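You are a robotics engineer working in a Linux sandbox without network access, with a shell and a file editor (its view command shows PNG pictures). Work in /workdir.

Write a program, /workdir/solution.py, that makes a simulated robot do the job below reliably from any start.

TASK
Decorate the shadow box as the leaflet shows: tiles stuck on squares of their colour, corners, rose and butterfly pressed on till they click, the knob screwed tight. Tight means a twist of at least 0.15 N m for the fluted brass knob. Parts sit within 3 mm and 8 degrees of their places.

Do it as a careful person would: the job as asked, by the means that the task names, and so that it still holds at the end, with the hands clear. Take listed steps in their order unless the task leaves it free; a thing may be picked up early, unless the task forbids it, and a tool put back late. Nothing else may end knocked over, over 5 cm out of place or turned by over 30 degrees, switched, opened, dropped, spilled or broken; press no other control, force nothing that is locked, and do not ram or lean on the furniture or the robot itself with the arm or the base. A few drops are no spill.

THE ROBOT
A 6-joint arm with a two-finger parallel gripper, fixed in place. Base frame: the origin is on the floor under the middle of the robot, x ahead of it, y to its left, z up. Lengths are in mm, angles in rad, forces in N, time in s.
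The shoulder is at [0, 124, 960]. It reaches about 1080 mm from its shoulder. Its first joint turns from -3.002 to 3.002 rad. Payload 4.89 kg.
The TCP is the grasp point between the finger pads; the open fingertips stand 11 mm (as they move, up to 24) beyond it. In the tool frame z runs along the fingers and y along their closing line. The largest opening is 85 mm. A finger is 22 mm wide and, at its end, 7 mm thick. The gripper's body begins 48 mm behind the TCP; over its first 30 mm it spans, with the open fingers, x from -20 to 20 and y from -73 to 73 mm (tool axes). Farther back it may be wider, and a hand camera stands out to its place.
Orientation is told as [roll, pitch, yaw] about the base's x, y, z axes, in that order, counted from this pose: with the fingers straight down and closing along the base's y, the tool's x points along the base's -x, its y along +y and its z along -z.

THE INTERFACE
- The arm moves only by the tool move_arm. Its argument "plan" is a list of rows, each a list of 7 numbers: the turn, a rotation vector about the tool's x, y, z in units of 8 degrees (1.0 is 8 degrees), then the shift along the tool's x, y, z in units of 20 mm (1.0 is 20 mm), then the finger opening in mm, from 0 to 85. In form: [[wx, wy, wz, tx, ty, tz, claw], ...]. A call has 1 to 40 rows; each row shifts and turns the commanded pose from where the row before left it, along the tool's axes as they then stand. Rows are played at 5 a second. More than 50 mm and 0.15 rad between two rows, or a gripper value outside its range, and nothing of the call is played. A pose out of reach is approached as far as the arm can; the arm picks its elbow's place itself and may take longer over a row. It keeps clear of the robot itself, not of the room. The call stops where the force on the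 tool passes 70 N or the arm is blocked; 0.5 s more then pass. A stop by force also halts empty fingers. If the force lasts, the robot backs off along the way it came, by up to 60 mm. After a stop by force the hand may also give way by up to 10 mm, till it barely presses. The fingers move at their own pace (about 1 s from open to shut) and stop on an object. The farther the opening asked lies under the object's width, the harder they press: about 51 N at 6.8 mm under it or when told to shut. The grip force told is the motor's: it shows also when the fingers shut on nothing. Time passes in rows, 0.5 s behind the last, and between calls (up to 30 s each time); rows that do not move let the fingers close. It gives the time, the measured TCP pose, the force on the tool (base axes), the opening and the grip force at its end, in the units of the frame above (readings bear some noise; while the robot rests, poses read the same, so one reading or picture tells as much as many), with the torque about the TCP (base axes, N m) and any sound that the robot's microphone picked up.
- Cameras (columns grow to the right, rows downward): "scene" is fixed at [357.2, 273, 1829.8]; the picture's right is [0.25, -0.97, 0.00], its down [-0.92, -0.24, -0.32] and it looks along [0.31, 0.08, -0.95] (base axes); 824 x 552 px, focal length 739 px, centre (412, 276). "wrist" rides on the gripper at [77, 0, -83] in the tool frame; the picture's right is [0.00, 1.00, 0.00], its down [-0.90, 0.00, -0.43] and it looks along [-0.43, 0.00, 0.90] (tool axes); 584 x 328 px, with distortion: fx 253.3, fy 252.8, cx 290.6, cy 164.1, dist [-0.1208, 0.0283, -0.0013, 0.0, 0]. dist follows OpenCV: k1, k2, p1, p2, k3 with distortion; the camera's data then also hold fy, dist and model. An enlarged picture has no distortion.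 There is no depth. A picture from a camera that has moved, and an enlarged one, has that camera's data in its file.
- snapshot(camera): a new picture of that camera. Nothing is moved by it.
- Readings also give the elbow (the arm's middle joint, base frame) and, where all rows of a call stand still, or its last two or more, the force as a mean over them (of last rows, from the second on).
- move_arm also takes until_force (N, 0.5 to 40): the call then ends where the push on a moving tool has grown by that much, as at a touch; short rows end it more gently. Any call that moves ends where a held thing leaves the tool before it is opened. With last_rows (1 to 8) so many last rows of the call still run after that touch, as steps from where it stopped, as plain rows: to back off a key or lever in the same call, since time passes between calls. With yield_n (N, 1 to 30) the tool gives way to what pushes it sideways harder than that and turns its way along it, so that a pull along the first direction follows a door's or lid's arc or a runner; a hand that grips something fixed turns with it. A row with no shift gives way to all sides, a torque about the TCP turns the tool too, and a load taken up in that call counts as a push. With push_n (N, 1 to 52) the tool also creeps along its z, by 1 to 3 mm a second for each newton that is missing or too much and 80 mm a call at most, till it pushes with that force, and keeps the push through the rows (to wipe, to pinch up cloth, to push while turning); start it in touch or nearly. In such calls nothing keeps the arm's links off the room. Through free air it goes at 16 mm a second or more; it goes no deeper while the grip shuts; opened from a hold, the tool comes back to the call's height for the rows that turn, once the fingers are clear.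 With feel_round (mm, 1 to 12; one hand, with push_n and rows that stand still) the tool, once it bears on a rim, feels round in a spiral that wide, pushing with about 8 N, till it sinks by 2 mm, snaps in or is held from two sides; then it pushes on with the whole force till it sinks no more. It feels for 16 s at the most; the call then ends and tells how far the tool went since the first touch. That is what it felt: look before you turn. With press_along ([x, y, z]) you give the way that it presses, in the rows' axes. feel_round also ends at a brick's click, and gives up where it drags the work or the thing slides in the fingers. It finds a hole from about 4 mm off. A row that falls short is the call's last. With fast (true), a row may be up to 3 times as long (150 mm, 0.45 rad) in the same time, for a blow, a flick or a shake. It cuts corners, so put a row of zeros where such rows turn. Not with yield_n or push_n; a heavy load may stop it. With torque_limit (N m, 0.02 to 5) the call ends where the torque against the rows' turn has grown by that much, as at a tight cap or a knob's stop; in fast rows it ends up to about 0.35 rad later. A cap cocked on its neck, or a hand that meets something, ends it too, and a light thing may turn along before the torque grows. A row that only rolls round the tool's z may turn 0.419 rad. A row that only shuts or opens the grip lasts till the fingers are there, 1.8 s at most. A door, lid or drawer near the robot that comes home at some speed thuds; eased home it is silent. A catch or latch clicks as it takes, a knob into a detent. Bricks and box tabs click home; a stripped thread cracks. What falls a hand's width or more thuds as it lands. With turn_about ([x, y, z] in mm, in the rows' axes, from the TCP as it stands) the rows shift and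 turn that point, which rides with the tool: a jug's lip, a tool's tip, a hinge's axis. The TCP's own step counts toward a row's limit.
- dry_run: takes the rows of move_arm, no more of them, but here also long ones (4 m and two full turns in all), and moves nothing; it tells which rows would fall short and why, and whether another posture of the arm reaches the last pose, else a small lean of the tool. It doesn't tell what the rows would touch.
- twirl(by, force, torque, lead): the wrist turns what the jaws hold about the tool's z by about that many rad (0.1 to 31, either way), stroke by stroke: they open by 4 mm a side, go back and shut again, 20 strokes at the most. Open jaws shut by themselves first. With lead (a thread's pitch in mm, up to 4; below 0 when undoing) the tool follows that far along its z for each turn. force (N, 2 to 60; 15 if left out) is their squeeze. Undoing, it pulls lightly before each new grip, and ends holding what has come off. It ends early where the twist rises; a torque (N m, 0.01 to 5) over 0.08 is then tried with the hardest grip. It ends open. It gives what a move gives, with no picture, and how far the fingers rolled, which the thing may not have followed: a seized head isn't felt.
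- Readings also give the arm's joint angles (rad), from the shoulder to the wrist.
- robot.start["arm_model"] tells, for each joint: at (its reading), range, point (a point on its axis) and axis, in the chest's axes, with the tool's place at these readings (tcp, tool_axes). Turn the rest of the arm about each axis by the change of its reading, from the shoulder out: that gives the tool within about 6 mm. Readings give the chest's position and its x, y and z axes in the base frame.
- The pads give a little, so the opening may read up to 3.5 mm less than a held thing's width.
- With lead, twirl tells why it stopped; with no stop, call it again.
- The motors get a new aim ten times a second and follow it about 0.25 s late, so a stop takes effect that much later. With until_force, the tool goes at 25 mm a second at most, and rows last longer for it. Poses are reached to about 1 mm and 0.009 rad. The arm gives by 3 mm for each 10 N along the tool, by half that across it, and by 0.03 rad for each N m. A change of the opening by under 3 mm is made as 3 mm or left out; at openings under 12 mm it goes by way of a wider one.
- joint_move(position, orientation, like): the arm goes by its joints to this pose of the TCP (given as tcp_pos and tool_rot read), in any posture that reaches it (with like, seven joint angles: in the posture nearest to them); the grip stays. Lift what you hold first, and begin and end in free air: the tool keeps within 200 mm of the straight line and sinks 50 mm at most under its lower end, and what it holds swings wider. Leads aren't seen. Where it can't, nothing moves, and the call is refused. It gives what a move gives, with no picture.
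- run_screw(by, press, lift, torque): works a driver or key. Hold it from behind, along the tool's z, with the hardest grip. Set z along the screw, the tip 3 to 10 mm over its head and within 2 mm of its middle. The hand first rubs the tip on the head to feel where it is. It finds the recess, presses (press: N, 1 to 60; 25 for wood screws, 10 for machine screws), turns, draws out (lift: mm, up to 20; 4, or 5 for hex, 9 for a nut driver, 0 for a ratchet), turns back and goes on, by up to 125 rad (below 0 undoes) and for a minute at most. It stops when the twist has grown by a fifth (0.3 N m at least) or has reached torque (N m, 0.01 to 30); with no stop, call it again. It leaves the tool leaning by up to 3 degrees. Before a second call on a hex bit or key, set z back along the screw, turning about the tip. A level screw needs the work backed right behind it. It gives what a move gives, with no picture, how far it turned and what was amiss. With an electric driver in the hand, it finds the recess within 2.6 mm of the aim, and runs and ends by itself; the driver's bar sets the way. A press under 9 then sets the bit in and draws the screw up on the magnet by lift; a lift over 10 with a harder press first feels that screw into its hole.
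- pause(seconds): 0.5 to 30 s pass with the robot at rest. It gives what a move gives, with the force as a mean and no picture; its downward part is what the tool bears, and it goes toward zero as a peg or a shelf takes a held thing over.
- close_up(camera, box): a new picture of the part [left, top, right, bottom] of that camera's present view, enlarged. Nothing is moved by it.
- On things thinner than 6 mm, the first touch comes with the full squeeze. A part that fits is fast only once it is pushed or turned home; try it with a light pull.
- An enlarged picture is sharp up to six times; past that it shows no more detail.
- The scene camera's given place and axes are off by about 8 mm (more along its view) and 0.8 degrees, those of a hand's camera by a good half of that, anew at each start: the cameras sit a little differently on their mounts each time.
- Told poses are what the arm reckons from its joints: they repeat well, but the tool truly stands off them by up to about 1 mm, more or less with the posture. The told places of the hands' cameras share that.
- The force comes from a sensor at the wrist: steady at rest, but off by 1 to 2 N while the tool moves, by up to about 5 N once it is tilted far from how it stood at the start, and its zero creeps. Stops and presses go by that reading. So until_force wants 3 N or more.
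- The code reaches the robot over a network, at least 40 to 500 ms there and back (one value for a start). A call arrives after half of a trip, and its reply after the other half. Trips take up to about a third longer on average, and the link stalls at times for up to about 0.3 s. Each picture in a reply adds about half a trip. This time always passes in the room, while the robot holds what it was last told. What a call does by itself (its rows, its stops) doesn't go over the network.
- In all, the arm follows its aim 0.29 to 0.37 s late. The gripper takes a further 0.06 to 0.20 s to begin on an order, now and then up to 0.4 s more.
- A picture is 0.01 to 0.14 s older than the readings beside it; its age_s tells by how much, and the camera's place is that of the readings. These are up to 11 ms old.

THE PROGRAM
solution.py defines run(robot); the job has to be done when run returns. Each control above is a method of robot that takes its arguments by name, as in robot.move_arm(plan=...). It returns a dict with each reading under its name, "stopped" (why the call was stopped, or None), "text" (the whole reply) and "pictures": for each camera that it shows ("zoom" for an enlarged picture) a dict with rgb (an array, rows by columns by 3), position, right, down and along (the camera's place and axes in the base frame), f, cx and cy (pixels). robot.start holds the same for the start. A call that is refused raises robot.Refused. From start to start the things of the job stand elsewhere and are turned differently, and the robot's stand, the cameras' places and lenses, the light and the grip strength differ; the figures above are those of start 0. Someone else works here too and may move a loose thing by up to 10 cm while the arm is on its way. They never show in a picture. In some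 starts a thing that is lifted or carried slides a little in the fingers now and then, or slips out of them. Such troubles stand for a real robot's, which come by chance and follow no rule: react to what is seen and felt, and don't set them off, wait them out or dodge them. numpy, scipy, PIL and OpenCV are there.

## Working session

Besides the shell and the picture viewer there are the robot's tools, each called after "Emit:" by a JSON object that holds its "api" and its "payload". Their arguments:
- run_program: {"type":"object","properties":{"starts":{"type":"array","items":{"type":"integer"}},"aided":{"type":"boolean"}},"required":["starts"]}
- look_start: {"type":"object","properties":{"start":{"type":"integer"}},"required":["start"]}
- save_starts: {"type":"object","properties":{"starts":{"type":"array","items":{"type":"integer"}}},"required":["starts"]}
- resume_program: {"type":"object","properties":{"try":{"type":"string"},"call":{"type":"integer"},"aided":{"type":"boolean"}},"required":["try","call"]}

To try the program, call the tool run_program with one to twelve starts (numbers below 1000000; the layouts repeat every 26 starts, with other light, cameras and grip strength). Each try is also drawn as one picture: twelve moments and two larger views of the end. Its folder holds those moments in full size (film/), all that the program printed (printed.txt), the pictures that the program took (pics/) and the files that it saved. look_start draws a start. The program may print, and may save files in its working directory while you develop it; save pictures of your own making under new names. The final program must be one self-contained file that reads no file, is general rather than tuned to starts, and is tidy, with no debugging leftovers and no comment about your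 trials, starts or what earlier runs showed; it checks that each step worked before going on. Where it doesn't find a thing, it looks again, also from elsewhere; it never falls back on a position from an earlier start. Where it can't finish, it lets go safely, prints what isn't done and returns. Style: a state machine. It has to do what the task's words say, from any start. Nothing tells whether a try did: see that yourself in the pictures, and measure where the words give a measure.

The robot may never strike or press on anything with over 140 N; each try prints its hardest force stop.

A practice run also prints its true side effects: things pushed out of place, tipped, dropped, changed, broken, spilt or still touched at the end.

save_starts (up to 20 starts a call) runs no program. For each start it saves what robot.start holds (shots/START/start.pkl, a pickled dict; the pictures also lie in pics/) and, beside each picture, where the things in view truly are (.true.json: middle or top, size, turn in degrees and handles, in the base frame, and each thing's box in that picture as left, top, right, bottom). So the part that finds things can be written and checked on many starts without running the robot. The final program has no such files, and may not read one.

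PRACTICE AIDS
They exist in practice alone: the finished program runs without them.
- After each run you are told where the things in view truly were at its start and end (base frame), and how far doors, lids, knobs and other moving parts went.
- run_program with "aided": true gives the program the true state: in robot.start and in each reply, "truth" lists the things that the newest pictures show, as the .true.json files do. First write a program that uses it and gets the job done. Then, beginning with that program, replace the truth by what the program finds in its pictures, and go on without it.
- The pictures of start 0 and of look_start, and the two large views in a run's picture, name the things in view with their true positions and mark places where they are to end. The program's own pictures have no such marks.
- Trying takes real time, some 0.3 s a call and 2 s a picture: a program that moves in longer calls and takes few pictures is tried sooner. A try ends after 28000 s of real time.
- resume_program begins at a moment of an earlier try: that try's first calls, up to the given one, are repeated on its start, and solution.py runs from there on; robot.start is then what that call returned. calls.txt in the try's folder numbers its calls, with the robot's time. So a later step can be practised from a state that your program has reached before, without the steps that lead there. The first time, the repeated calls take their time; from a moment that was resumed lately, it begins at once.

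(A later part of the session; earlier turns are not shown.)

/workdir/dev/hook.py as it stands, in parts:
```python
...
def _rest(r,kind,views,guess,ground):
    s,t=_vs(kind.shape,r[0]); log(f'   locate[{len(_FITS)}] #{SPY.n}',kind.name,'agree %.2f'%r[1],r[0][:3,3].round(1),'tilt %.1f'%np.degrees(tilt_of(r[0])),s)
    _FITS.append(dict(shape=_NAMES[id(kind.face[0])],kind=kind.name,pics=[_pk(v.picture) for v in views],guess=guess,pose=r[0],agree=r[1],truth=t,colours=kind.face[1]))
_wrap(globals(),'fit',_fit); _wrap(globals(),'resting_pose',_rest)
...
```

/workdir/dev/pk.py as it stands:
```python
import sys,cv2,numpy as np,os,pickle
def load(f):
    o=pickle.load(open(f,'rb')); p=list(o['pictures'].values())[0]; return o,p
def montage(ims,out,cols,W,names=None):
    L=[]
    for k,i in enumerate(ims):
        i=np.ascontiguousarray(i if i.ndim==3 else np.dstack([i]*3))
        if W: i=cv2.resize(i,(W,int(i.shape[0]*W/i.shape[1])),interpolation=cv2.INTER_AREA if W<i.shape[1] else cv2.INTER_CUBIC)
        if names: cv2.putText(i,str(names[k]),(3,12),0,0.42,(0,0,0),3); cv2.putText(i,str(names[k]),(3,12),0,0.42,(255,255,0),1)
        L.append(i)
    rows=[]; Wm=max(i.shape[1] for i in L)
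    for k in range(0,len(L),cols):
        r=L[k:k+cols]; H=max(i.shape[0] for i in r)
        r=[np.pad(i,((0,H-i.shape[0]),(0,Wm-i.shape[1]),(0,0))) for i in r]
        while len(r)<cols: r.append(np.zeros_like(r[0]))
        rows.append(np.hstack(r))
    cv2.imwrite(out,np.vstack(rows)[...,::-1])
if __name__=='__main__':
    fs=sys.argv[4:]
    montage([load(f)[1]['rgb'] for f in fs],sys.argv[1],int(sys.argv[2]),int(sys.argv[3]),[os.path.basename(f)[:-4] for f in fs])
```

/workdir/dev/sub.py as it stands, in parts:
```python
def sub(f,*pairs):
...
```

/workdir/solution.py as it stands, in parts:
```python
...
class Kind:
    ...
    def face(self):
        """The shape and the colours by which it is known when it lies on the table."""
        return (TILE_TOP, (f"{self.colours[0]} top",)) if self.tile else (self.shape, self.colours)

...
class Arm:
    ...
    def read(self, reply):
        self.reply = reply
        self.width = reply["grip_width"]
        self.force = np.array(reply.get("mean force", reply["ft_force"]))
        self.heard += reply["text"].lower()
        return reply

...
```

```bash
cd /workdir; cat src/70_terrain.py src/75_planning.py
```

```text
# ---------------------------------------------------------------- keeping clear

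TABLE = np.array([[-190, -500], [400, -500], [400, 600], [-190, 600]])
LEAFLET = np.array([(x, y, z) for x, z in ((142, 0), (272, 266)) for y in (-208, 208)])
HEAP_HEIGHT = 70.0
USUAL_TABLE_HEIGHT = 730.0
NOTHING = np.zeros((0, 3))


def ball(radius):
    directions = grid(*[(-1, 0, 1)] * 3)
    return radius * unit(directions[directions.any(1)])


def hand_points(opening):
    """Points round the gripper and its camera, and how much room each is to have beneath it."""
    tip, inner = tip_length(opening), opening / 2
    tips = grid(np.linspace(-11, 11, 7), [inner, inner + 4, inner + 8], [tip])
    finger = np.vstack([grid([-12, 0, 12], [inner, inner + 14], [tip - 15]),
                        grid([-16, 0, 16], [inner + 10, inner + 28], [tip - 36])])
    body = np.vstack([grid([-22, 22], [0, 30, 55 + opening / 4], [-45]),
                      grid([-40, 0, 40], [0, 40, 72], [-80]),
                      ball(28) + (82, 0, -93), ball(28) + (-52, 0, -120)])
    points = np.vstack([tips, finger, body])
    room = np.repeat([0.5, 2.0, 5.0], [len(tips), len(finger), len(body)])
    return np.vstack([points, points * [1, -1, 1]]), np.r_[room, room]


class Terrain:
    """A map, in 1 mm cells, of how high things stand on the table."""

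    ORIGIN = np.array([-420, -720])

    def __init__(self, desk):
        self.to_desk = inverse(desk)
        self.cells = np.full((900, 1440), desk[2, 3], np.float32)

    def index(self, points):
        return np.int32(np.round(apply(self.to_desk, points)[..., :2] - self.ORIGIN))

    def add(self, points, grow=0):
        """Raises the ground under a convex body to the height of its top."""
        polygon = cv2.convexHull(self.index(points))[:, 0]
        low, high = np.maximum(polygon.min(0) - grow - 1, 0), np.maximum(polygon.max(0) + grow + 2, 0)
        window = self.cells[low[0]:high[0], low[1]:high[1]]
        if window.size:
            mask = np.zeros(window.shape, np.uint8)
            polygon = [np.int32(polygon - low)[:, ::-1]]
            cv2.fillPoly(mask, polygon, 1)
            cv2.polylines(mask, polygon, True, 1, max(2 * grow, 1))
            window[mask > 0] = np.maximum(window[mask > 0], points[:, 2].max())

    def add_shape(self, shape, pose, grow):
        for solid in shape.solids:
            self.add(apply(pose, solid.reshape(-1, 3)), grow)

    def height(self, points):
        index = np.clip(self.index(points), 0, np.array(self.cells.shape) - 1)
        return self.cells[index[..., 0], index[..., 1]]

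    def room(self, points):
        return points[..., 2] - self.height(points)


class Bench:
    """What is known of the table and the things on it."""

    def __init__(self, desk, box):
        self.desk = desk
        self.box = box
        self.places = []
        self.loose = []
        self.heaps = []

    def ground(self, grow=0):
        """What a part may lie on."""
        terrain = Terrain(self.desk)
        for side in (-1, 1):
            terrain.add(apply(self.desk, raised(rectangle(*BOARD_HALF) + (0, side * BOARD_APART), BOARD_HEIGHT)))
        terrain.add(apply(self.box, raised(rectangle(BOX_HALF), -BOX_DEPTH)))
        terrain.add_shape(BOX_TOP, self.box, grow)
        return terrain

    def fixed(self, grow=1):
        """All that the hand must not touch."""
        terrain = self.ground(grow)
        for place in self.places:
            if place.done:
                terrain.add_shape(place.kind.shape, self.box @ place.seat, grow)
            elif place.entry:
                terrain.add(apply(self.box @ place.seat, raised(circle(POST_RADIUS), 0)), grow)
                if place.kind is KNOB:
                    terrain.add(apply(self.box @ place.seat, raised(circle(3), place.entry)), grow)
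                else:
                    terrain.add_shape(PIN, self.box @ place.seat @ frame(place.pin), grow)
        for share in np.linspace(0.02, 1, 50):
            ledge = LEAFLET[:2] + share * (LEAFLET[2:] - LEAFLET[:2])
            terrain.add(apply(self.desk, np.vstack([ledge, ledge + (150, 0, 0)])), 10)
        for wall in (grid([TABLE[1, 0], 480], [-720, 720], [900]), grid([-420, 480], [TABLE[2, 1], 720], [900])):
            terrain.add(apply(self.desk, wall))
        for heap in self.heaps:
            terrain.add(heap)
        return terrain

    def crowded(self, grow, without=None):
        """The same with the loose parts."""
        terrain = self.fixed(grow)
        for part in self.loose:
            if part is not without:
                terrain.add_shape(part.kind.shape, part.pose, grow + 2)
        return terrain

    def on_table(self, point, margin=0.0):
        local = apply(inverse(self.desk), point)[..., :2]
        return np.all((local > TABLE[0] + margin) & (local < TABLE[2] - margin), axis=-1)


# ---------------------------------------------------------------- planning moves

GAP = 4.5
HOVER = 45.0
STRAIGHT = 0.2


@lru_cache(maxsize=None)
def grips(kind):
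    """Poses of the tool in a part's frame, with a cost for leaning and for a shallow hold; cheapest first."""
    found = []
    for closing, lean, spot, rise in product(kind.closings, np.radians(np.arange(-130, 131, 5)), kind.spots,
                                             (0, 1.2, 2.4)):
        if abs(lean) > 1.3 and kind is not KNOB:
            continue
        y = heading(np.radians(closing))
        z = rotation(y * lean) @ -UP
        x = np.cross(y, z)
        tip = np.array([spot, 0, kind.waist]) + (kind.waist - kind.floor) * z
        if kind is not KNOB:
            tip += x * np.sign(x[2]) * min(6, 15 * abs(lean))
            tip[2] = kind.floor + 11 * abs(x[2])
        cost = 10 * abs(lean) + 0.8 * rise + 0.05 * abs(spot)
        if kind is BUTTERFLY:
            cost += 4 * y[1] ** 2
            tip[2] += 1.5 * ramp(abs(y[1]), 0.3, 0.5)
        tool = frame(tip + rise * UP - tip_length(kind.width) * z, np.column_stack([x, y, z]))
        found.append((cost, tool, spot))
    return sorted(found, key=lambda grip: grip[0])


def lean_of(held):
    """The angle between the fingers and the axis of a part, from its pose in the tool's frame."""
    return angle_between(held[:3, 2], -UP)


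class Planner:
    """Chooses poses and ways that the arm reaches and that touch nothing."""

    def __init__(self, arm, bench):
        self.arm = arm
        self.kinematics = arm.kinematics
        self.bench = bench
        self.link = ball(52)

    def room(self, tool, terrain, hand):
        """The least room to spare under the hand and the wrist."""
        points, wanted = hand
        links = self.kinematics.links(tool)[:, None] + self.link
        return min((terrain.room(apply(tool, points)) - wanted).min(), terrain.room(links).min())

    def free(self, tool, terrain, hand, margin=6.0):
        return self.kinematics.reaches(tool, margin) and self.room(tool, terrain, hand) >= 0

    def above(self, tool, lift):
        """The pose lifted, and drawn in where the arm would not reach it otherwise."""
        tool = shifted(tool, lift * UP)
        for _ in range(60):
            if self.kinematics.slack(tool) < 2:
                tool = shifted(tool, -2 * self.kinematics.outward(tool[:3, 3]))
        return tool

    def route(self, end, load=NOTHING):
        """Waypoints to a pose: up, across at the lowest safe height, and down."""
        kinematics, start = self.kinematics, self.arm.aim
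        terrain = self.bench.crowded(10)
        np.maximum(terrain.cells, self.bench.desk[2, 3] + BOARD_HEIGHT + KNOB_SHAPE.height, out=terrain.cells)
        hand = np.vstack([hand_points(self.arm.width)[0], hand_points(self.arm.claw)[0], load]), 10.0
        tips = np.array([apply(pose, (0, 0, TIP)) for pose in (start, end)])
        halfway = apply(inverse(self.bench.desk), tips.mean(0))
        front = apply(self.bench.desk, (-70, np.clip(halfway[1], -330, 330), 0))
        for height, detour in sorted(product((55, 70, 90, 115, 150, 200, 260, 330), (0, 1)),
                                     key=lambda option: option[0] + 70 * option[1]):
            heights = np.maximum(tips[:, 2], self.bench.desk[2, 3] + height)
            way = [self.above(pose, lift) for pose, lift in zip((start, end), heights - tips[:, 2])]
            if detour:
                turning = np.r_[front[:2], heights.mean() + TIP]
                way[1:1] = [kinematics.pose(turning, pose[:3, 2], kinematics.roll(pose)) for pose in way]
            legs = (pose for a, b in zip(way, way[1:]) for pose in kinematics.between(a, b, 15))
            if all(kinematics.slack(pose) > 0 and self.room(pose, terrain, hand) >= 0 for pose in legs):
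                return way + [end]
        raise Setback("there is no clear way")

    def vantages(self, point, distance, sides=(0.0,), roll=0.0):
        """Tool poses that show a point to the hand camera, at these places across its picture."""
        kinematics, terrain = self.kinematics, self.bench.crowded(10)
        sight = self.bench.fixed()
        hand = hand_points(self.arm.claw)[0], 22.0
        options = []
        for lean, turn in product(np.arange(-0.3, 1.0, 0.1), np.linspace(-2.8, 2.8, 15)):
            tool = kinematics.pose(point + 150 * UP, unit(np.tan(lean) * kinematics.outward(point) - UP), turn)
            tools = [shifted(tool, point - apply(tool @ MOUNT, distance * unit((side, -0.18, 1)))) for side in sides]
            eyes = np.array([apply(pose, MOUNT[:3, 3]) for pose in tools])
            rays = point + (eyes - point) * np.linspace(0.1, 1, 30)[:, None, None]
            cost = (3 * max(angle_between(eyes.mean(0) - point, UP), 0.3) + abs(lean) + 0.4 * abs(turn - roll)
                    + 2 * (sight.room(rays).min(0) < 8).sum())
            options.append((cost, tools))
        for _, tools in sorted(options, key=lambda option: option[0]):
            if all(self.free(tool, terrain, hand) for tool in tools):
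                return tools
        raise Setback("there is nowhere to look from")

    def seatings(self, place, held, terrain):
        """The ways round, as poses in the box's frame, in which a part held like this can be put on; best first."""
        kind, found = place.kind, []
        hand = hand_points(kind.width + 2 * GAP)
        for yaw in np.arange(kind.symmetry) * 2 * np.pi / kind.symmetry:
            seat = place.seat @ frame(yaw=yaw)
            tool = self.bench.box @ seat @ inverse(held)
            roll = self.kinematics.roll(tool)
            if abs(roll) < self.kinematics.max_roll - 0.08 and self.free(shifted(tool, 2 * UP), terrain, hand, 10):
                found.append((0.3 * abs(roll), seat))
        return sorted(found, key=lambda option: option[0])

    def grasp(self, part, places):
        """The best way to take a part: the tool's pose, the opening, and the part's pose between the fingers."""
        kind, pose = part.kind, part.pose
        terrains = self.bench.fixed(), self.bench.crowded(1, without=part)
        opening = kind.width + 2 * GAP
        options = [(*self.best_grip(kind, pose, grips(kind), opening, places, terrains), opening, pose)]
        if kind is TRIM and options[0][0] > 13:
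            options += self.swivels(part, terrains)
        _, tool, opening, pose = min(options, key=lambda option: option[0])
        if tool is None:
            raise Setback(f"the fingers cannot get at the {kind.name}")
        return tool, opening, inverse(tool) @ pose

    def swivels(self, part, terrains):
        """Grasps that come down askew over a long part, wide open, and swivel it as they shut."""
        kind = part.kind
        for spot, skew in product(kind.spots, np.radians((-50, -40, -28, -15, 15, 28, 40, 50))):
            sweep = [part.pose @ frame((spot, 0, 0), yaw=skew * share) @ frame((-spot, 0, 0)) for share in (0.4, 0.7, 1)]
            rim = np.vstack([apply(pose, kind.shape.points[::6]) for pose in sweep])
            opening = (kind.width + 2 * GAP) / np.cos(skew) + 20 * np.tan(abs(skew))
            there = [grip for grip in grips(kind) if grip[2] == spot]
            cost, tool = self.best_grip(kind, sweep[-1], there, opening, [], terrains)
            in_the_way = np.clip(-terrains[0].room(rim) - 1.5, 0, 10).mean()
            yield cost + 2 + abs(skew) * (3 + 0.1 * abs(spot)) + 12 * in_the_way, tool, opening, sweep[-1]

    def best_grip(self, kind, pose, choice, opening, places, terrains):
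        """The cost and the tool pose of the best of these grips; best is one that also serves to put the part on."""
        fixed, crowded = terrains
        hand, shut = hand_points(opening), hand_points(kind.width)
        best_cost, best = np.inf, None
        for cost, grip, _ in choice:
            if cost >= best_cost:
                break
            tool = pose @ grip
            if tool[2, 2] > -0.5 or not self.free(tool, fixed, shut):
                continue
            way_in = [tool @ frame((0, 0, -back)) for back in (0, 8, 20, HOVER)]
            cost += 0.3 * abs(self.kinematics.roll(tool)) + 0.5 * angle_between(tool[:3, 2], -UP)
            if cost >= best_cost or not all(self.free(step, fixed, hand) for step in way_in):
                continue
            cost += 2 * max((crowded.room(apply(step, hand[0])) < 0).sum() for step in way_in)
            held = inverse(grip)
            direct = places if lean_of(held) < STRAIGHT else []
            cost += min((seat[0] for place in direct for seat in self.seatings(place, held, fixed)), default=4)
            if cost < best_cost:
                best_cost, best = cost, tool
        return best_cost, best

    def resting_place(self, kind, held):
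        """A tool pose that lays the held part on clear, level ground in easy reach, upright if it can."""
        kinematics, terrain = self.kinematics, self.bench.crowded(4)
        hand = hand_points(kind.width + 2 * GAP)
        now = self.arm.pose @ held
        patch = np.vstack([raised(circle(r), 0) for r in np.arange(1, max(kind.shape.radius + 14, 40), 6)])
        spots = []
        for spot in apply(self.bench.desk, grid(np.arange(-120, 81, 12), np.arange(-440, 441, 12), [0])):
            heights = terrain.height(spot + patch)
            slack = kinematics.slack(kinematics.pose(spot + 40 * UP, -UP, 0))
            if np.ptp(heights) < 0.1 and slack > 25 and np.linalg.norm((spot - self.bench.box[:3, 3])[:2]) > BOX_HALF:
                cost = np.linalg.norm(spot - now[:3, 3]) + abs(apply(inverse(self.bench.desk), spot)[0] + 30)
                spots.append((cost, np.r_[spot[:2], heights[0]]))
        spots = [spot for _, spot in sorted(spots, key=lambda option: option[0])[:120:3]]
        level = unit(now[:3, 2] * [1, 1, 0])
        for axis, spot in product((UP, level), spots):
            options = []
            for yaw in np.radians(np.arange(-180, 180, 15)):
                pose = frame(axes=rotation(UP * yaw) @ swing(now[:3, 2], axis) @ now[:3, :3])
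                under = np.r_[apply(pose, kind.shape.middle)[:2], apply(pose, kind.shape.corners)[:, 2].min()]
                tool = shifted(pose, spot - under) @ inverse(held)
                if tool[2, 2] < -0.25 and all(self.free(shifted(tool, up * UP), terrain, hand) for up in (3, HOVER)):
                    options.append((abs(yaw) + 5 * pose[:3, 2] @ kinematics.outward(spot), tool))
            if options:
                return min(options, key=lambda option: option[0])[1]
        raise Setback(f"there is no room to lay the {kind.name} down")
```

```bash
cd /workdir; cat src/80_eyes.py src/85_hand.py
```

```text
# ---------------------------------------------------------------- looking

AGREES = 0.62


class Eyes:
    """Takes the hand camera to things and measures them."""

    # Roll, lean outward and sideways, and place across the picture of each view of the dots.
    DOT_VIEWS = ((0, 0, 0, 0.35), (0, 0.4, 0, -0.3), (-1.5, 0, 0.3, 0), (0, -0.3, 0, 0), (1.5, 0, -0.3, 0),
                 (2.7, 0.2, 0, 0))

    def __init__(self, robot, arm, bench, planner):
        self.robot = robot
        self.arm = arm
        self.bench = bench
        self.planner = planner
        self.camera = HandCamera(robot, arm)

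    def look_from(self, tool, point, radius):
        self.arm.move(*self.planner.route(tool))
        return self.camera.look(point, radius)

    def find_box(self):
        """Finds the box and the boards roughly, with the fixed camera."""
        scene = Picture(self.robot.snapshot(camera="scene")["pictures"]["scene"])
        base = self.arm.kinematics.base
        plane = frame((base[0] + 450, base[1], USUAL_TABLE_HEIGHT + BOX_HEIGHT))
        score, box = find_frame(scene, plane, 900, np.radians(np.arange(0, 90, 5)))
        if score < 0.4:
            raise Setback("the box is not in sight")
        away = box[:3, 3] - base
        plane = frame(box[:3, 3] - (BOX_HEIGHT - BOARD_HEIGHT) * UP, yaw=np.arctan2(away[1], away[0]))
        boards = find_boards(scene, plane, 560, 4.0, np.radians(np.arange(-80, 80, 2)))[1]
        self.bench.box, self.bench.desk = box, shifted(boards, -BOARD_HEIGHT * UP)

    def study_box(self):
        """Measures the box and the hand camera's seat, and reads the colours of the squares."""
        kinematics, camera, centre = self.arm.kinematics, self.camera, self.bench.box[:3, 3]
        camera.correction, camera.white = np.eye(4), np.ones(3)
        terrain, hand = self.bench.fixed(), (hand_points(self.arm.claw)[0], 30.0)
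        outward, views = kinematics.outward(centre), []
        for roll, lean, sideways, side in self.DOT_VIEWS:
            for more in np.arange(0, 0.6, 0.05):
                along = unit(np.tan(lean + more) * outward + np.tan(sideways) * np.cross(UP, outward) - UP)
                tool = kinematics.pose(centre + 200 * UP, along, roll)
                tool = shifted(tool, centre - apply(tool @ MOUNT, 295 * unit((side, -0.2, 1))))
                if self.planner.free(tool, terrain, hand):
                    picture = self.look_from(tool, centre, 145)
                    views.append((picture, find_dots(picture, centre)))
                    break
        views = [view for view in views if view[1]]
        colours = {number: colour for _, dots in views for number, _, colour in dots}
        if len(views) < 4 or len(colours) < len(SQUARES):
            raise Setback("the box's squares do not show")
        correction, box, error = calibrate(views, centre[2])
        if error > 0.8:
            raise Setback("the views of the box disagree")
        blank = apply(box, grid([-118, -90, 90, 118], [-90, 90], [0]))
        tints = np.vstack([sample(blur(p.rgb, 2), p.project(blank)[None])[0] for p, _ in views])
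        camera.correction, camera.white = correction, np.median(tints / (tints[:, 1:2] + 1e-3), axis=0)
        self.bench.box = box
        self.bench.desk[2, 3] = box[2, 3] - BOX_HEIGHT
        return [colours[number] for number in range(len(SQUARES))]

    def square_on(self, point):
        """The roll at which the picture's long side lies along the table."""
        return -float(np.arcsin(self.arm.kinematics.outward(point) @ -self.bench.desk[:3, 1]))

    def study_boards(self):
        """Measures where the two boards lie, and with them the table."""
        desk, middles = self.bench.desk, []
        for side in (1, -1):
            plane = desk @ frame((0, side * BOARD_APART, BOARD_HEIGHT))
            tool, = self.planner.vantages(plane[:3, 3], 460, roll=self.square_on(plane[:3, 3]))
            picture = self.look_from(tool, plane[:3, 3], 200)
            score, board = find_boards(picture, plane, 240, 1.5, np.radians(np.arange(-8, 8.1, 0.5)), sides=(0,))
            middles.append(board[:3, 3])
        across = middles[0] - middles[1]
        if abs(np.linalg.norm(across) - 2 * BOARD_APART) > 15:
            raise Setback("the boards do not show")
        self.bench.desk = frame(np.mean(middles, 0) - BOARD_HEIGHT * UP, yaw=np.arctan2(-across[0], across[1]))

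    def survey(self, point, turn=0.0):
        """Looks over the table round a point and renews what is known of the loose things there."""
        bench = self.bench
        point = np.r_[point[:2], bench.desk[2, 3] + BOARD_HEIGHT / 2]
        tool, = self.planner.vantages(point + BOX_HEIGHT * UP, 380, roll=self.square_on(point) + turn)
        picture = self.look_from(tool, point, 150)
        picture.hide(apply(bench.desk, (LEAFLET[:, None] + ball(6)).reshape(-1, 3)))
        for place in bench.places:
            if place.done:
                picture.hide(apply(bench.box @ place.seat, (place.kind.shape.corners[:, None] + ball(3)).reshape(-1, 3)))

        def in_view(pose, kind):
            return picture.clear(picture.project(apply(pose, kind.shape.widest))).mean() > 0.85

        def over_box(pose):
            return abs(apply(inverse(bench.box), pose[:3, 3])[:2]).max() < BOX_HALF

        found = []
        for kind in KINDS:
            for score, pose in search(picture, kind, bench.box[:3, 3], 190, 1.5, 2, colour=-1):
                if score > 0.55 and over_box(pose) and in_view(pose, kind):
                    found.append(Part(kind, pose, min(score, 1) - 0.5))
        picture.hide(apply(bench.box, prism(rectangle(BOX_HALF + 2), -BOX_HEIGHT, 0).reshape(-1, 3)))
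        self.note_heaps(picture, point)
        for kind in KINDS:
            for score, pose in search(picture, kind, point, 330, 1.5, 7):
                if score > 0.42 and bench.on_table(pose[:3, 3], 8) and in_view(pose, kind):
                    found.append(Part(kind, pose, score))
        found += [part for part in bench.loose if not in_view(part.pose, part.kind) and not over_box(part.pose)]
        bench.loose = []
        for part in sorted(found, key=lambda part: -part.score):
            if all(np.linalg.norm((apply(other.pose, other.kind.shape.points * 0.6) - part.pose[:3, 3])[:, :2],
                                  axis=1).min() > 12 for other in bench.loose):
                bench.loose.append(part)

    def note_heaps(self, picture, point):
        """A yellow patch far wider than the brass parts is the cloth: no part, and not to be touched."""
        cell, half = 3.0, 330
        plane = frame(point + 15 * UP)
        yellow = np.uint8(picture.plan_view(colour_score(picture, "brass"), plane, half, cell) > 0.4)
        labels = ndimage.label(yellow)[0]
        for label in np.unique(labels[ndimage.distance_transform_edt(yellow) * cell > 24]):
            body = ndimage.binary_opening(labels == label, np.ones((14, 14)))
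            body = ndimage.binary_dilation(body, iterations=8, mask=labels == label)
            if body.any():
                outline = cv2.convexHull(np.int32(np.argwhere(body)))[:, 0] * cell - half
                picture.hide(apply(plane, raised(outline, 0)))
                self.bench.heaps.append(apply(plane, raised(outline, HEAP_HEIGHT - 20)))

    def locate(self, part, turn=0.0):
        """Measures how a loose part lies, from two sides; gives the views."""
        kind = part.kind
        point = apply(part.pose, kind.shape.middle)
        tools = self.planner.vantages(point, 205 + kind.shape.radius, (-0.5, 0.5), turn)
        tools.sort(key=lambda tool: np.linalg.norm(tool[:3, 3] - self.arm.aim[:3, 3]))
        views = [View(self.look_from(tool, point, kind.shape.radius + 20), kind.face[1]) for tool in tools]
        pose, agreement = resting_pose(kind, views, part.pose, self.bench.ground())
        if agreement < AGREES:
            raise Setback(f"no {kind.name} lies where one seemed to")
        part.pose = keyhole_forward(views, pose) if kind is TRIM else pose
        return views

    def view_of(self, shape, colours, pose, margin=12.0):
        return View(self.camera.look(apply(pose, shape.middle), shape.radius + margin), colours)

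    def glance(self, shape, colours, pose, turns=True):
        """Looks from where the hand is at a thing that may have slid a little: its pose and the agreement."""
        return fit(shape, [self.view_of(shape, colours, pose)], pose, sliding(pose, 2, 0.1 if turns else 1e-4), 2.0)

    def in_hand(self, kind, held):
        """How a part sits between the fingers, and how well the picture bears that out."""
        view = self.view_of(kind.shape, kind.colours, self.arm.pose @ held)
        tool = view.picture.tool
        pose = tool @ held
        across = np.r_[unit(np.cross(tool[:3, 1], pose[:3, 2])) * 2, 0, 0, 0]
        freedom = [across] if kind.tile else sliding(pose, 2, 0.1 if kind.symmetry == 1 else 1e-4)
        seen, agreement = fit(kind.shape, [view], pose, np.array(freedom), 2.0)
        return inverse(tool) @ seen, agreement

    def box_near(self, place):
        """The box's pose as it shows from here, made exact at a place by the pin there."""
        box = self.bench.box
        view = View(self.camera.look(apply(box, place.seat[:3, 3]), 400), ("light",))
        box, agreement = fit(BOX_TOP, [view], box, sliding(box, 3, 0.02), 3.0)
        if agreement < 0.5:
            return None
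        if place.pin:
            pin = box @ place.seat @ frame(place.pin)
            seen, agreement = self.glance(PIN, ("dark",), pin, turns=False)
            if agreement > 0.8:
                box = shifted(box, seen[:3, 3] - pin[:3, 3])
        return box

    def find_box_again(self, load):
        """Finds the box after it has been moved."""
        box = self.bench.box
        tool, = self.planner.vantages(box[:3, 3], 440, roll=self.square_on(box[:3, 3]))
        self.arm.move(*self.planner.route(tool, load))
        picture = self.camera.look(box[:3, 3], 400)
        rough = find_frame(picture, box, 300, np.radians(np.arange(-44, 45, 2)))[1]
        box, agreement = fit(BOX_TOP, [View(picture, ("light",))], rough, sliding(rough, 5, 0.03), 5.0)
        if agreement < 0.35:
            raise Setback("the box does not show")
        self.bench.box = box


# ---------------------------------------------------------------- handling

TOUCH = 4.0
STICKING = 22.0
CLICKING = (12.0, 22.0, 32.0, 42.0, 52.0)
TIGHT = 0.25
THREAD_PITCH = 1.0


class Hand:
    """Takes, carries and fastens one part at a time."""

    def __init__(self, robot, arm, planner):
        self.robot = robot
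        self.arm = arm
        self.planner = planner
        self.kind = None
        self.held = None  # the part's pose in the tool's frame
        self.zero = 0.0   # the upward force that is read in free air

    @property
    def holding(self):
        return self.held is not None and -4 < self.arm.width - self.kind.width < 3

    @property
    def load(self):
        return apply(self.held, self.kind.shape.corners) if self.holding else NOTHING

    def height_over(self, seat):
        return (self.arm.pose @ self.held)[2, 3] - seat[2, 3]

    def carry(self, tool):
        self.arm.move(*self.planner.route(tool, self.load))

    def reach_for(self, tool, opening):
        self.arm.claw = opening
        self.arm.move(*self.planner.route(tool @ frame((0, 0, -HOVER))), tool @ frame((0, 0, -24)))

    def take(self, kind, tool, held):
        """Goes the last of the way, shuts the fingers and lifts."""
        arm = self.arm
        arm.settle(tool @ frame((0, 0, -20)), 0.5)
        if arm.feel(20 * tool[:3, 2], 2 * TOUCH, step=2.5):
            if (tool[:3, 3] - arm.pose[:3, 3]) @ tool[:3, 2] > 3:
                raise Setback(f"the fingers met something on the way to the {kind.name}")
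            arm.move(shifted(arm.aim, 0.8 * UP))
        arm.rest()
        self.kind, self.held = kind, inverse(arm.pose) @ tool @ held
        self.held[1, 3] = 0
        arm.grip(kind.width - 10)
        if not self.holding:
            raise Setback(f"the fingers did not get the {kind.name}")
        arm.move(self.planner.above(arm.aim, 30), step=10.0)

    def let_go(self, back=HOVER):
        arm = self.arm
        self.held = None
        arm.grip(max(arm.claw, arm.width + 2 * GAP))
        arm.move(arm.aim @ frame((0, 0, -back)), step=12.0)

    def lay_down(self):
        """Lays the part on level ground and tells its pose there."""
        tool = self.planner.resting_place(self.kind, self.held)
        self.carry(shifted(tool, 14 * UP))
        self.arm.feel(-22 * UP, TOUCH, step=1.2)
        pose = self.arm.pose @ self.held
        self.let_go()
        return pose

    def put_on(self, seat, entry):
        """Lowers the part over its pin or stud till it bears on something; feels for the hole if need be."""
        arm = self.arm
        tool = seat @ inverse(self.held)
        arm.move(shifted(tool, (entry + 18) * UP), step=15.0)
        arm.settle(shifted(tool, (entry + 4) * UP))
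        self.zero = arm.force[2]
        arm.heard = ""
        if not arm.feel(-(entry + 9) * UP, TOUCH, step=0.9):
            raise Setback(f"the {self.kind.name} met nothing where the box should be")
        arm.bear(1.5 * TOUCH, self.zero)
        if entry and self.height_over(seat) > entry - 3:
            arm.rest(push_n=10, feel_round=5)
            self.unload()
            if self.height_over(seat) > entry - 3:
                raise Setback(f"the {self.kind.name} did not find its hole")

    def unload(self):
        """Takes the push off, after which the arm is where it is told to be."""
        self.arm.bear(0, self.zero)
        self.arm.aim = self.arm.pose

    def is_fast(self):
        """Tries the held part with a light pull."""
        arm = self.arm
        self.unload()
        start = arm.pose[2, 3]
        for _ in range(10):
            arm.play([shifted(arm.aim, 0.5 * UP)] * 3)
            if arm.force[2] - self.zero < -2:
                return True
            if arm.pose[2, 3] > start + 1.2:
                break
        return False

    def stick(self):
        for force in (STICKING, 2 * STICKING):
            self.arm.bear(force, self.zero)
            self.arm.rest(4)
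            if self.is_fast():
                self.arm.bear(force, self.zero)
                self.unload()
                return
        raise Setback(f"the {self.kind.name} does not stick")

    def press_till_click(self):
        for force in CLICKING:
            if "snap" in self.arm.heard or "click" in self.arm.heard:
                break
            self.arm.bear(force, self.zero)
        self.unload()
        return "snap" in self.arm.heard or "click" in self.arm.heard

    def click(self):
        if not self.press_till_click() and not self.is_fast():
            raise Setback(f"the {self.kind.name} does not click")

    def screw(self):
        arm = self.arm
        self.unload()
        self.held = None
        for _ in range(8):
            reply = arm.read(self.robot.twirl(by=4 * np.pi, force=20, torque=TIGHT, lead=THREAD_PITCH))
            arm.aim, arm.claw = arm.pose, arm.width
            if reply["fingers rolled"] < 4 * np.pi - 0.1:
                return
        raise Setback("the knob does not get tight")
```

```bash
cd /workdir; cat src/90_job.py dev/hook.py dev/lib.py dev/sub.py dev/ov.py
```

```text
# ---------------------------------------------------------------- the job

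PATIENCE = 12
ORNAMENT_SIDE = ((-70, 330), (130, 330))
TILE_SIDE = ((130, -300), (-70, -300))
ELSEWHERE = ((-60, 0), (-40, 450), (240, -340), (240, 330))


class State(Enum):
    FIND_BOX = auto()
    SURVEY = auto()
    CHOOSE = auto()
    SEARCH = auto()
    PICK = auto()
    LAY_DOWN = auto()
    AIM = auto()
    FASTEN = auto()
    CHECK = auto()
    RECOVER = auto()
    LEAVE = auto()
    DONE = auto()


class Job:
    """The state machine: each state is a method that gives the next state."""

    def __init__(self, robot):
        self.robot = robot
        self.arm = Arm(robot)
        self.bench = Bench(np.eye(4), np.eye(4))
        self.planner = Planner(self.arm, self.bench)
        self.eyes = Eyes(robot, self.arm, self.bench, self.planner)
        self.hand = Hand(robot, self.arm, self.planner)
        self.part = self.place = self.seat = None
        self.setbacks = 0
        self.searches = 0
        self.troubles = []

    def run(self):
        state = State.FIND_BOX
        while state is not State.DONE:
            try:
                state = getattr(self, state.name.lower())()
            except (Setback, self.robot.Refused) as why:
                print(f"{state.name}: {why}")
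                self.setbacks += 1
                if state is State.LEAVE:
                    break
                state = State.RECOVER if self.setbacks <= PATIENCE else State.LEAVE
        missing = [place.kind.name for place in self.bench.places if not place.done]
        print(f"Not done: {', '.join(missing) or 'anything'}." if missing or not self.bench.places
              else "The box is decorated.")

    def open_places(self, kind=None):
        """The empty places of the leaflet's present step."""
        places = [place for place in self.bench.places if not place.done]
        return [place for place in places if place.step == places[0].step and kind in (None, place.kind)]

    def trouble_with(self, part):
        """How often an attempt at this part, where it now lies, has failed."""
        return sum(other.kind is part.kind and np.linalg.norm(other.pose[:2, 3] - part.pose[:2, 3]) < 15
                   for other in self.troubles)

    def find_box(self):
        self.eyes.find_box()
        colours = self.eyes.study_box()
        self.eyes.study_boards()
        self.bench.places = leaflet(colours)
        return State.SURVEY

    def survey(self):
        for x, y in ORNAMENT_SIDE + TILE_SIDE:
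            self.eyes.survey(apply(self.bench.desk, (x, y, 0)))
        return State.CHOOSE

    def choose(self):
        self.part = None
        if not self.open_places():
            return State.LEAVE
        parts = [part for part in self.bench.loose if self.open_places(part.kind) and self.trouble_with(part) < 4]
        if not parts:
            return State.SEARCH
        self.part = max(parts, key=lambda part: part.score - 0.3 * self.trouble_with(part))
        return State.PICK

    def search(self):
        sides = TILE_SIDE + ELSEWHERE + ORNAMENT_SIDE
        looks = list(product((0, 1.4, -1.4), sides if self.open_places()[0].kind.tile else sides[::-1]))
        if self.searches == len(looks):
            print(f"No {self.open_places()[0].kind.name} is to be found.")
            return State.LEAVE
        turn, (x, y) = looks[self.searches]
        self.searches += 1
        self.eyes.survey(apply(self.bench.desk, (x, y, 0)), turn)
        return State.CHOOSE

    def pick(self):
        part, kind = self.part, self.part.kind
        self.arm.claw = 85.0
        self.eyes.locate(part, (0, 1.6, -1.6, 2.8)[self.trouble_with(part)])
        tool, opening, held = self.planner.grasp(part, self.open_places(kind))
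        self.hand.reach_for(tool, opening)
        seen, agreement = self.eyes.glance(*kind.face, part.pose, turns=kind.symmetry <= 4)
        if agreement < 0.5 or np.linalg.norm(seen[:3, 3] - part.pose[:3, 3]) > 3:
            raise Setback(f"the {kind.name} is not where it was")
        self.hand.take(kind, seen @ inverse(part.pose) @ tool, held)
        self.bench.loose.remove(part)
        return State.AIM if kind.tile or tilt_of(part.pose) < 0.01 else State.LAY_DOWN

    def lay_down(self):
        self.part.pose = self.hand.lay_down()
        self.part.score = 2.0
        self.bench.loose.append(self.part)
        return State.CHOOSE

    def aim(self):
        hand, kind, fixed = self.hand, self.part.kind, self.bench.fixed()
        options = [(cost, seat, place) for place in self.open_places(kind)
                   for cost, seat in self.planner.seatings(place, hand.held, fixed)]
        if not options or lean_of(hand.held) > STRAIGHT:
            return State.LAY_DOWN
        _, seat, self.place = min(options, key=lambda option: option[0])
        tool = self.bench.box @ seat @ inverse(hand.held)
        hand.carry(self.planner.above(tool @ frame((0, 32, 0) if kind is TRIM else (-18, 0, 0)), 55))
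        box = self.eyes.box_near(self.place)
        if box is None:
            self.eyes.find_box_again(hand.load)
            return State.AIM
        self.bench.box, self.seat = box, box @ seat
        held, agreement = self.eyes.in_hand(kind, hand.held)
        if agreement < 0.5:
            raise Setback(f"the {kind.name} has slid in the fingers")
        hand.held = held
        return State.FASTEN

    def fasten(self):
        hand, kind = self.hand, self.part.kind
        hand.put_on(self.seat, self.place.entry)
        if kind.tile:
            hand.stick()
        elif kind is KNOB:
            hand.screw()
        elif kind is TRIM:
            hand.unload()
        else:
            hand.click()
        hand.let_go()
        return State.CHECK

    def check(self):
        kind = self.part.kind
        seen, agreement = self.eyes.glance(kind.shape, kind.colours, self.seat, turns=kind.symmetry <= 4)
        self.place.done = True
        self.setbacks = self.searches = 0
        return State.CHOOSE

    def recover(self):
        arm, hand = self.arm, self.hand
        if not self.bench.places:
            return State.FIND_BOX
        if hand.holding:
            arm.move(self.planner.above(arm.aim, 30), step=10.0)
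            return State.LAY_DOWN
        if self.part is not None:
            last_seen = self.part.pose if hand.held is None else arm.pose @ hand.held
            self.troubles.append(Part(self.part.kind, self.part.pose))
            hand.let_go()
            arm.claw = 85.0
            self.eyes.survey(last_seen[:3, 3])
        return State.CHOOSE

    def leave(self):
        over_front = apply(self.bench.desk, (-120, 0, 280))
        self.arm.move(*self.planner.route(self.arm.kinematics.pose(over_front, -UP, 0)))
        return State.DONE


def run(robot):
    Job(robot).run()

# ---- development hooks
import pickle,time,traceback
np.set_printoptions(precision=2,suppress=True,linewidth=200)
_L=open('log.txt','w')
def log(*a): print(*a,file=_L,flush=True)
class Spy:
    def __init__(s,r): s._r=r; s.start=r.start; s.Refused=r.Refused; s.n=0; s.truth=r.start.get('truth',[]); s.verbose=False
    def __getattr__(s,name):
        def call(**k):
            o=getattr(s._r,name)(**k); s.n+=1
            if o.get('pictures'): s.truth=o.get('truth',[])
            opt={a:b for a,b in k.items() if a not in('plan','camera','box')}
            extra=[l for l in o['text'].split('\n') if l.split(':')[0] not in ('clock','tcp_pos','tool_rot','ft_force','moment','grip_width','gripper_force','joint angles','elbow','chest position','chest axes','mean force','truth',"joints allow a turn about the tool's z of") and 'picture' not in l and l.strip()]
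            if name not in('close_up','snapshot') and (set(opt)-{'until_force'} or (o['stopped'] and 'was asked' not in o['text']) or 'heard' in o['text'].lower() or s.verbose):
                log(f'   #{s.n} {name}',opt,'z%.1f'%o['tcp_pos'][2],'F',o.get('mean force',o['ft_force']),'M',o['moment'],'w',o['grip_width'],' | '.join(extra)[:300])
            return o
        return call
_FITS=[]
def _pk(p): return dict(told=p.told,pose=p.pose,f=p.f,centre=p.centre,rgb=cv2.imencode('.png',np.uint8(np.clip(p.rgb,0,255)))[1],hidden=np.packbits(p.hidden))
def _wrap(owner,name,after):
    get=(lambda:owner[name]) if isinstance(owner,dict) else (lambda:getattr(owner,name)); f=get()
    def g(*a,**k):
        r=f(*a,**k); after(r,*a,**k); return r
    owner.__setitem__(name,g) if isinstance(owner,dict) else setattr(owner,name,g)
_NAMES={id(v):k for k,v in list(globals().items()) if isinstance(v,Shape)}
def _near(p):
    t=min(SPY.truth,key=lambda t:np.linalg.norm(p-t.get('centre',[0,0,0])),default=None)
    return t if t and np.linalg.norm(p-t.get('centre',[0,0,0]))<25 else None
def _vs(shape,pose):
    p=apply(pose,(TILE_SHAPE if shape is TILE_TOP else shape).middle); t=_near(p)
    return ('| truth d %s yaw %.1f tilt %s'%(p-t['centre'],np.degrees(wrap(yaw_of(pose)-np.radians(t['yaw']),np.pi/2 if shape is TILE_TOP else 2*np.pi)),t['tilt']) if t else ''),t
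def _fit(r,shape,views,pose,freedom,*a,**k):
    if len(views)==1:
        d=difference(r[0],pose); R=views[0].picture.tool[:3,:3]; s,t=_vs(shape,r[0]) if shape is not PIN else ('',None)
        log(f'   fit[{len(_FITS)}] #{SPY.n}',_NAMES[id(shape)],'agree %.2f'%r[1],'d(tool)',d[:3]@R,np.degrees(d[3:]@R).round(1),s)
        _FITS.append(dict(shape=_NAMES[id(shape)],pics=[_pk(v.picture) for v in views],guess=pose,pose=r[0],agree=r[1],truth=t,freedom=freedom,colours=views[0].colours))
def _rest(r,kind,views,guess,ground):
    s,t=_vs(kind.shape,r[0]); log(f'   locate[{len(_FITS)}] #{SPY.n}',kind.name,'agree %.2f'%r[1],r[0][:3,3].round(1),'tilt %.1f'%np.degrees(tilt_of(r[0])),s)
    _FITS.append(dict(shape=_NAMES[id(kind.face)],kind=kind.name,pics=[_pk(v.picture) for v in views],guess=guess,pose=r[0],agree=r[1],truth=t,colours=kind.colours))
_wrap(globals(),'fit',_fit); _wrap(globals(),'resting_pose',_rest)
_wrap(View,'__init__',lambda r,s,p,c:setattr(s,'colours',c))
_wrap(Eyes,'survey',lambda r,s,*a,**k:log(f'   survey #{SPY.n}',' '.join('%s(%.0f,%.0f)%.2f'%(p.kind.name[:4],*apply(inverse(s.bench.desk),p.pose[:3,3])[:2],p.score) for p in s.bench.loose)))
_wrap(globals(),'calibrate',lambda r,v,h:log('   calibrate',len(v),r[0][:3,3],r[1][:3,3],'yaw %.2f rms %.2f'%(np.degrees(yaw_of(r[1])),r[2])))
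_wrap(globals(),'find_boards',lambda r,*a,**k:log('   boards %.2f'%r[0],r[1][:3,3],'%.1f'%np.degrees(yaw_of(r[1]))))
def _save(job):
    b=job.bench
    pickle.dump(dict(fits=_FITS,desk=b.desk,box=b.box,C=job.eyes.camera.correction,white=job.eyes.camera.white,heaps=b.heaps,start={k:v for k,v in job.robot.start.items() if k!='pictures'}),open('data.pkl','wb'))
def _state(name):
    f=getattr(Job,name)
    def g(s):
        if name not in('choose','check'): log(('' if name=='pick' else '  ')+name.upper(),f'#{SPY.n}',s.part.kind.name if s.part and name=='pick' else '')
        try: return f(s)
        except Exception as e: log('  !!',name,repr(e),'w',s.arm.width); raise
    setattr(Job,name,g)
for _s in State:
    if _s is not State.DONE: _state(_s.name.lower())
_wrap(Planner,'grasp',lambda r,s,p,pl,*a:log('   grasp lean %.0f tooltilt %.0f roll %.1f slack %.0f opening %.0f'%(np.degrees(lean_of(r[2])),180-np.degrees(tilt_of(r[0])),s.kinematics.roll(r[0]),s.kinematics.slack(r[0]),r[1]),r[2][:3,3]))
_wrap(Hand,'take',lambda r,s,*a:log('   took w',s.arm.width,s.held[:3,3]))
_wrap(Hand,'put_on',lambda r,s,seat,e:log('   put_on',(s.arm.pose@s.held-seat)[:3,3],'F',s.arm.force))
_wrap(Hand,'is_fast',lambda r,s:log('   is_fast',r,'%.1f'%(s.arm.force[2]-s.zero)))
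_wrap(Arm,'bear',lambda r,s,f,z:f>7 and log('   bear',f,s.force,'z %.1f'%s.pose[2,3]))
def run(robot):
    global SPY
    SPY=robot=Spy(robot); job=Job(robot); t0=time.time()
    try: job.run()
    except Exception: log(traceback.format_exc()); print('crash')
    log('real',time.time()-t0); _save(job)
import glob,sys,pickle,time,json
sys.path.insert(0,'/workdir/dev')
from pk import montage,load
for _f in sorted(glob.glob('/workdir/src/*.py')): exec(compile(open(_f).read(),_f,'exec'))
np.set_printoptions(precision=2,suppress=True,linewidth=170)
def D(s): return pickle.load(open(glob.glob(f'/workdir/runs/00[89]_start{s}/data.pkl')[0],'rb'))
def white_of(d):
    p=Picture(d['pics'].get('cal0_0') or d['pics']['cal0'],d['C']); pts=np.array([(a*sx,b*sy,0) for a,b in ((90,90),(95,118),(118,95)) for sx in(1,-1) for sy in (1,-1)])
    px=p.project(apply(d['B'],pts)); c=np.median(sample(blur(p.rgb,2),px[p.shows(px)][None])[0],0); return c/c[1]
def overlay(view,shape,pose,crop=1.25,size=230,gain=1.3):
    p=view.picture; im=np.uint8(np.clip(p.rgb*gain,0,255)); c=p.project(apply(pose,shape.middle)); r=crop*shape.radius*p.scale_at(apply(pose,shape.middle)); k=size/2/r
    M=np.array([[k,0,size/2-k*c[0]],[0,k,size/2-k*c[1]]]); im=cv2.warpAffine(im,M,(size,size),flags=cv2.INTER_CUBIC)
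    pts,n,px,w=view.edges(shape,pose,0.3)
    for q,ww in zip(p.project(apply(pose,pts)),w):
        q=M@[*q,1]; cv2.circle(im,(int(q[0]*8),int(q[1]*8)),4,(0,255,0) if ww>0.5 else (255,0,0),-1,cv2.LINE_AA,3)
    return im
def unpk(q):
    p=Picture.__new__(Picture); p.__dict__.update(q); p.rgb=np.float32(cv2.imdecode(q['rgb'],1)); p.hidden=np.unpackbits(q['hidden'])[:p.rgb[...,0].size].reshape(p.rgb.shape[:2]); return p
def RUN(r): return pickle.load(open(glob.glob(f'/workdir/runs/{r}*/data.pkl')[0],'rb'))
def views_of(f): return [View(unpk(q),f['colours']) for q in f['pics']]
def sub(f,*pairs):
    import glob
    f=glob.glob('/workdir/src/'+f+'*')[0] if f[0].isdigit() else f
    s=open(f).read()
    for a,b in zip(pairs[::2],pairs[1::2]):
        if isinstance(a,tuple):
            i=s.index(a[0]); j=s.index(a[1],i+1) if a[1] else len(s); s=s[:i]+b+s[j:]
        else:
            assert a in s,(f,a); s=s.replace(a,b)
    open(f,'w').write(s)
exec(open('/workdir/dev/lib.py').read())
d=RUN(sys.argv[1]); size=int(sys.argv[2]); ims=[];names=[]
for i in map(int,sys.argv[3:]):
    f=d['fits'][i]
    for v in views_of(f):
        v.picture.rgb[v.picture.hidden>0]+=np.float32([0,0,40])
        ims.append(overlay(v,globals()[f['shape']],f['pose'],1.5,size,1.2)); names.append(f"{i} {f['agree']:.2f}")
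montage(ims,'tmp/a.png',1500//size,0,names)
```

```bash
cd /workdir; python - <<'E'
exec(open('dev/sub.py').read())
sub('dev/hook.py',"_NAMES[id(kind.face)]","_NAMES[id(kind.face[0])]","colours=kind.colours))","colours=kind.face[1]))")
E
cat > dev/build.sh <<'E'
cd /workdir; cat src/*.py dev/hook.py > solution.py; python -m py_compile solution.py && echo built
E
sh dev/build.sh
```

```text
built
```

Emit:
{"api": "run_program", "payload": {"starts": [1], "aided": true}}

```text
start 1: the program ran to its end; ended at 1363 s after 756 calls; force stops 0; side effects: sb tile1 is still touched; picture: runs/012_start1/film.png
truly, at the start (base frame, mm): gessoed shadow box middle [610.0, -34.0, 758.0], turned 98.0 degrees; teal pearl tile middle [558.0, -219.0, 740.0], turned -31.0 degrees; pink pearl tile middle [517.0, -234.0, 743.0], turned 95.0 degrees; teal pearl tile middle [823.0, -292.0, 734.0], turned -175.0 degrees; pink pearl tile middle [745.0, -425.0, 742.0], turned -80.0 degrees; teal pearl tile middle [746.0, -319.0, 743.0], turned -105.0 degrees; pink pearl tile middle [549.0, -296.0, 743.0], turned -85.0 degrees; teal pearl tile middle [668.0, -244.0, 743.0], turned -173.0 degrees; pink pearl tile middle [496.0, -343.0, 740.0], turned 115.0 degrees; teal pearl tile middle [653.0, -405.0, 743.0], turned 71.0 degrees; pink pearl tile middle [728.0, -376.0, 743.0], turned 142.0 degrees; filigree corner middle [540.0, 290.0, 744.0], turned -90.0 degrees; filigree corner middle [687.0, 254.0, 744.0], turned 72.0 degrees; filigree corner middle [511.0, 367.0, 736.0], turned 113.0 degrees; filigree corner middle [608.0, 251.0, 744.0], turned 128.0 degrees; brass keyhole trim middle [769.0, 245.0, 742.0], turned 81.0 degrees
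truly, at the end (base frame, mm): gessoed shadow box middle [609.0, -34.0, 758.0], turned 98.0 degrees; teal pearl tile middle [558.0, -219.0, 740.0], turned -31.0 degrees; pink pearl tile middle [519.0, -45.0, 990.0], turned 157.0 degrees; teal pearl tile middle [823.0, -292.0, 734.0], turned -175.0 degrees; pink pearl tile middle [746.0, -430.0, 740.0], turned -90.0 degrees; teal pearl tile middle [746.0, -319.0, 743.0], turned -105.0 degrees; pink pearl tile middle [549.0, -296.0, 743.0], turned -85.0 degrees; teal pearl tile middle [668.0, -244.0, 743.0], turned -173.0 degrees; pink pearl tile middle [496.0, -343.0, 740.0], turned 115.0 degrees; teal pearl tile middle [653.0, -405.0, 743.0], turned 71.0 degrees; pink pearl tile middle [728.0, -376.0, 743.0], turned 142.0 degrees; filigree corner middle [540.0, 289.0, 744.0], turned -90.0 degrees; filigree corner middle [674.0, 226.0, 744.0], turned 74.0 degrees; filigree corner middle [511.0, 367.0, 736.0], turned 113.0 degrees; filigree corner middle [608.0, 251.0, 744.0], turned 128.0 degrees; brass keyhole trim middle [769.0, 245.0, 742.0], turned 81.0 degrees
FASTEN: the pink tile does not stick
FASTEN: the pink tile does not stick
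FASTEN: the pink tile does not stick
FASTEN: the pink tile does not stick
FASTEN: the pink tile does not stick
FASTEN: the pink tile does not stick
FASTEN: the pink tile does not stick
FASTEN: the pink tile does not stick
FASTEN: the pink tile does not stick
FASTEN: the pink tile does not stick
FASTEN: the pink tile does not stick
FASTEN: the pink tile does not stick
FASTEN: the pink tile does not stick
Not done: teal tile, pink tile, teal tile, pink tile, teal tile, pink tile, teal tile, pink tile, teal tile, pink tile, corner, corner, corner, corner, keyhole trim, knob, rose, butterfly.
```

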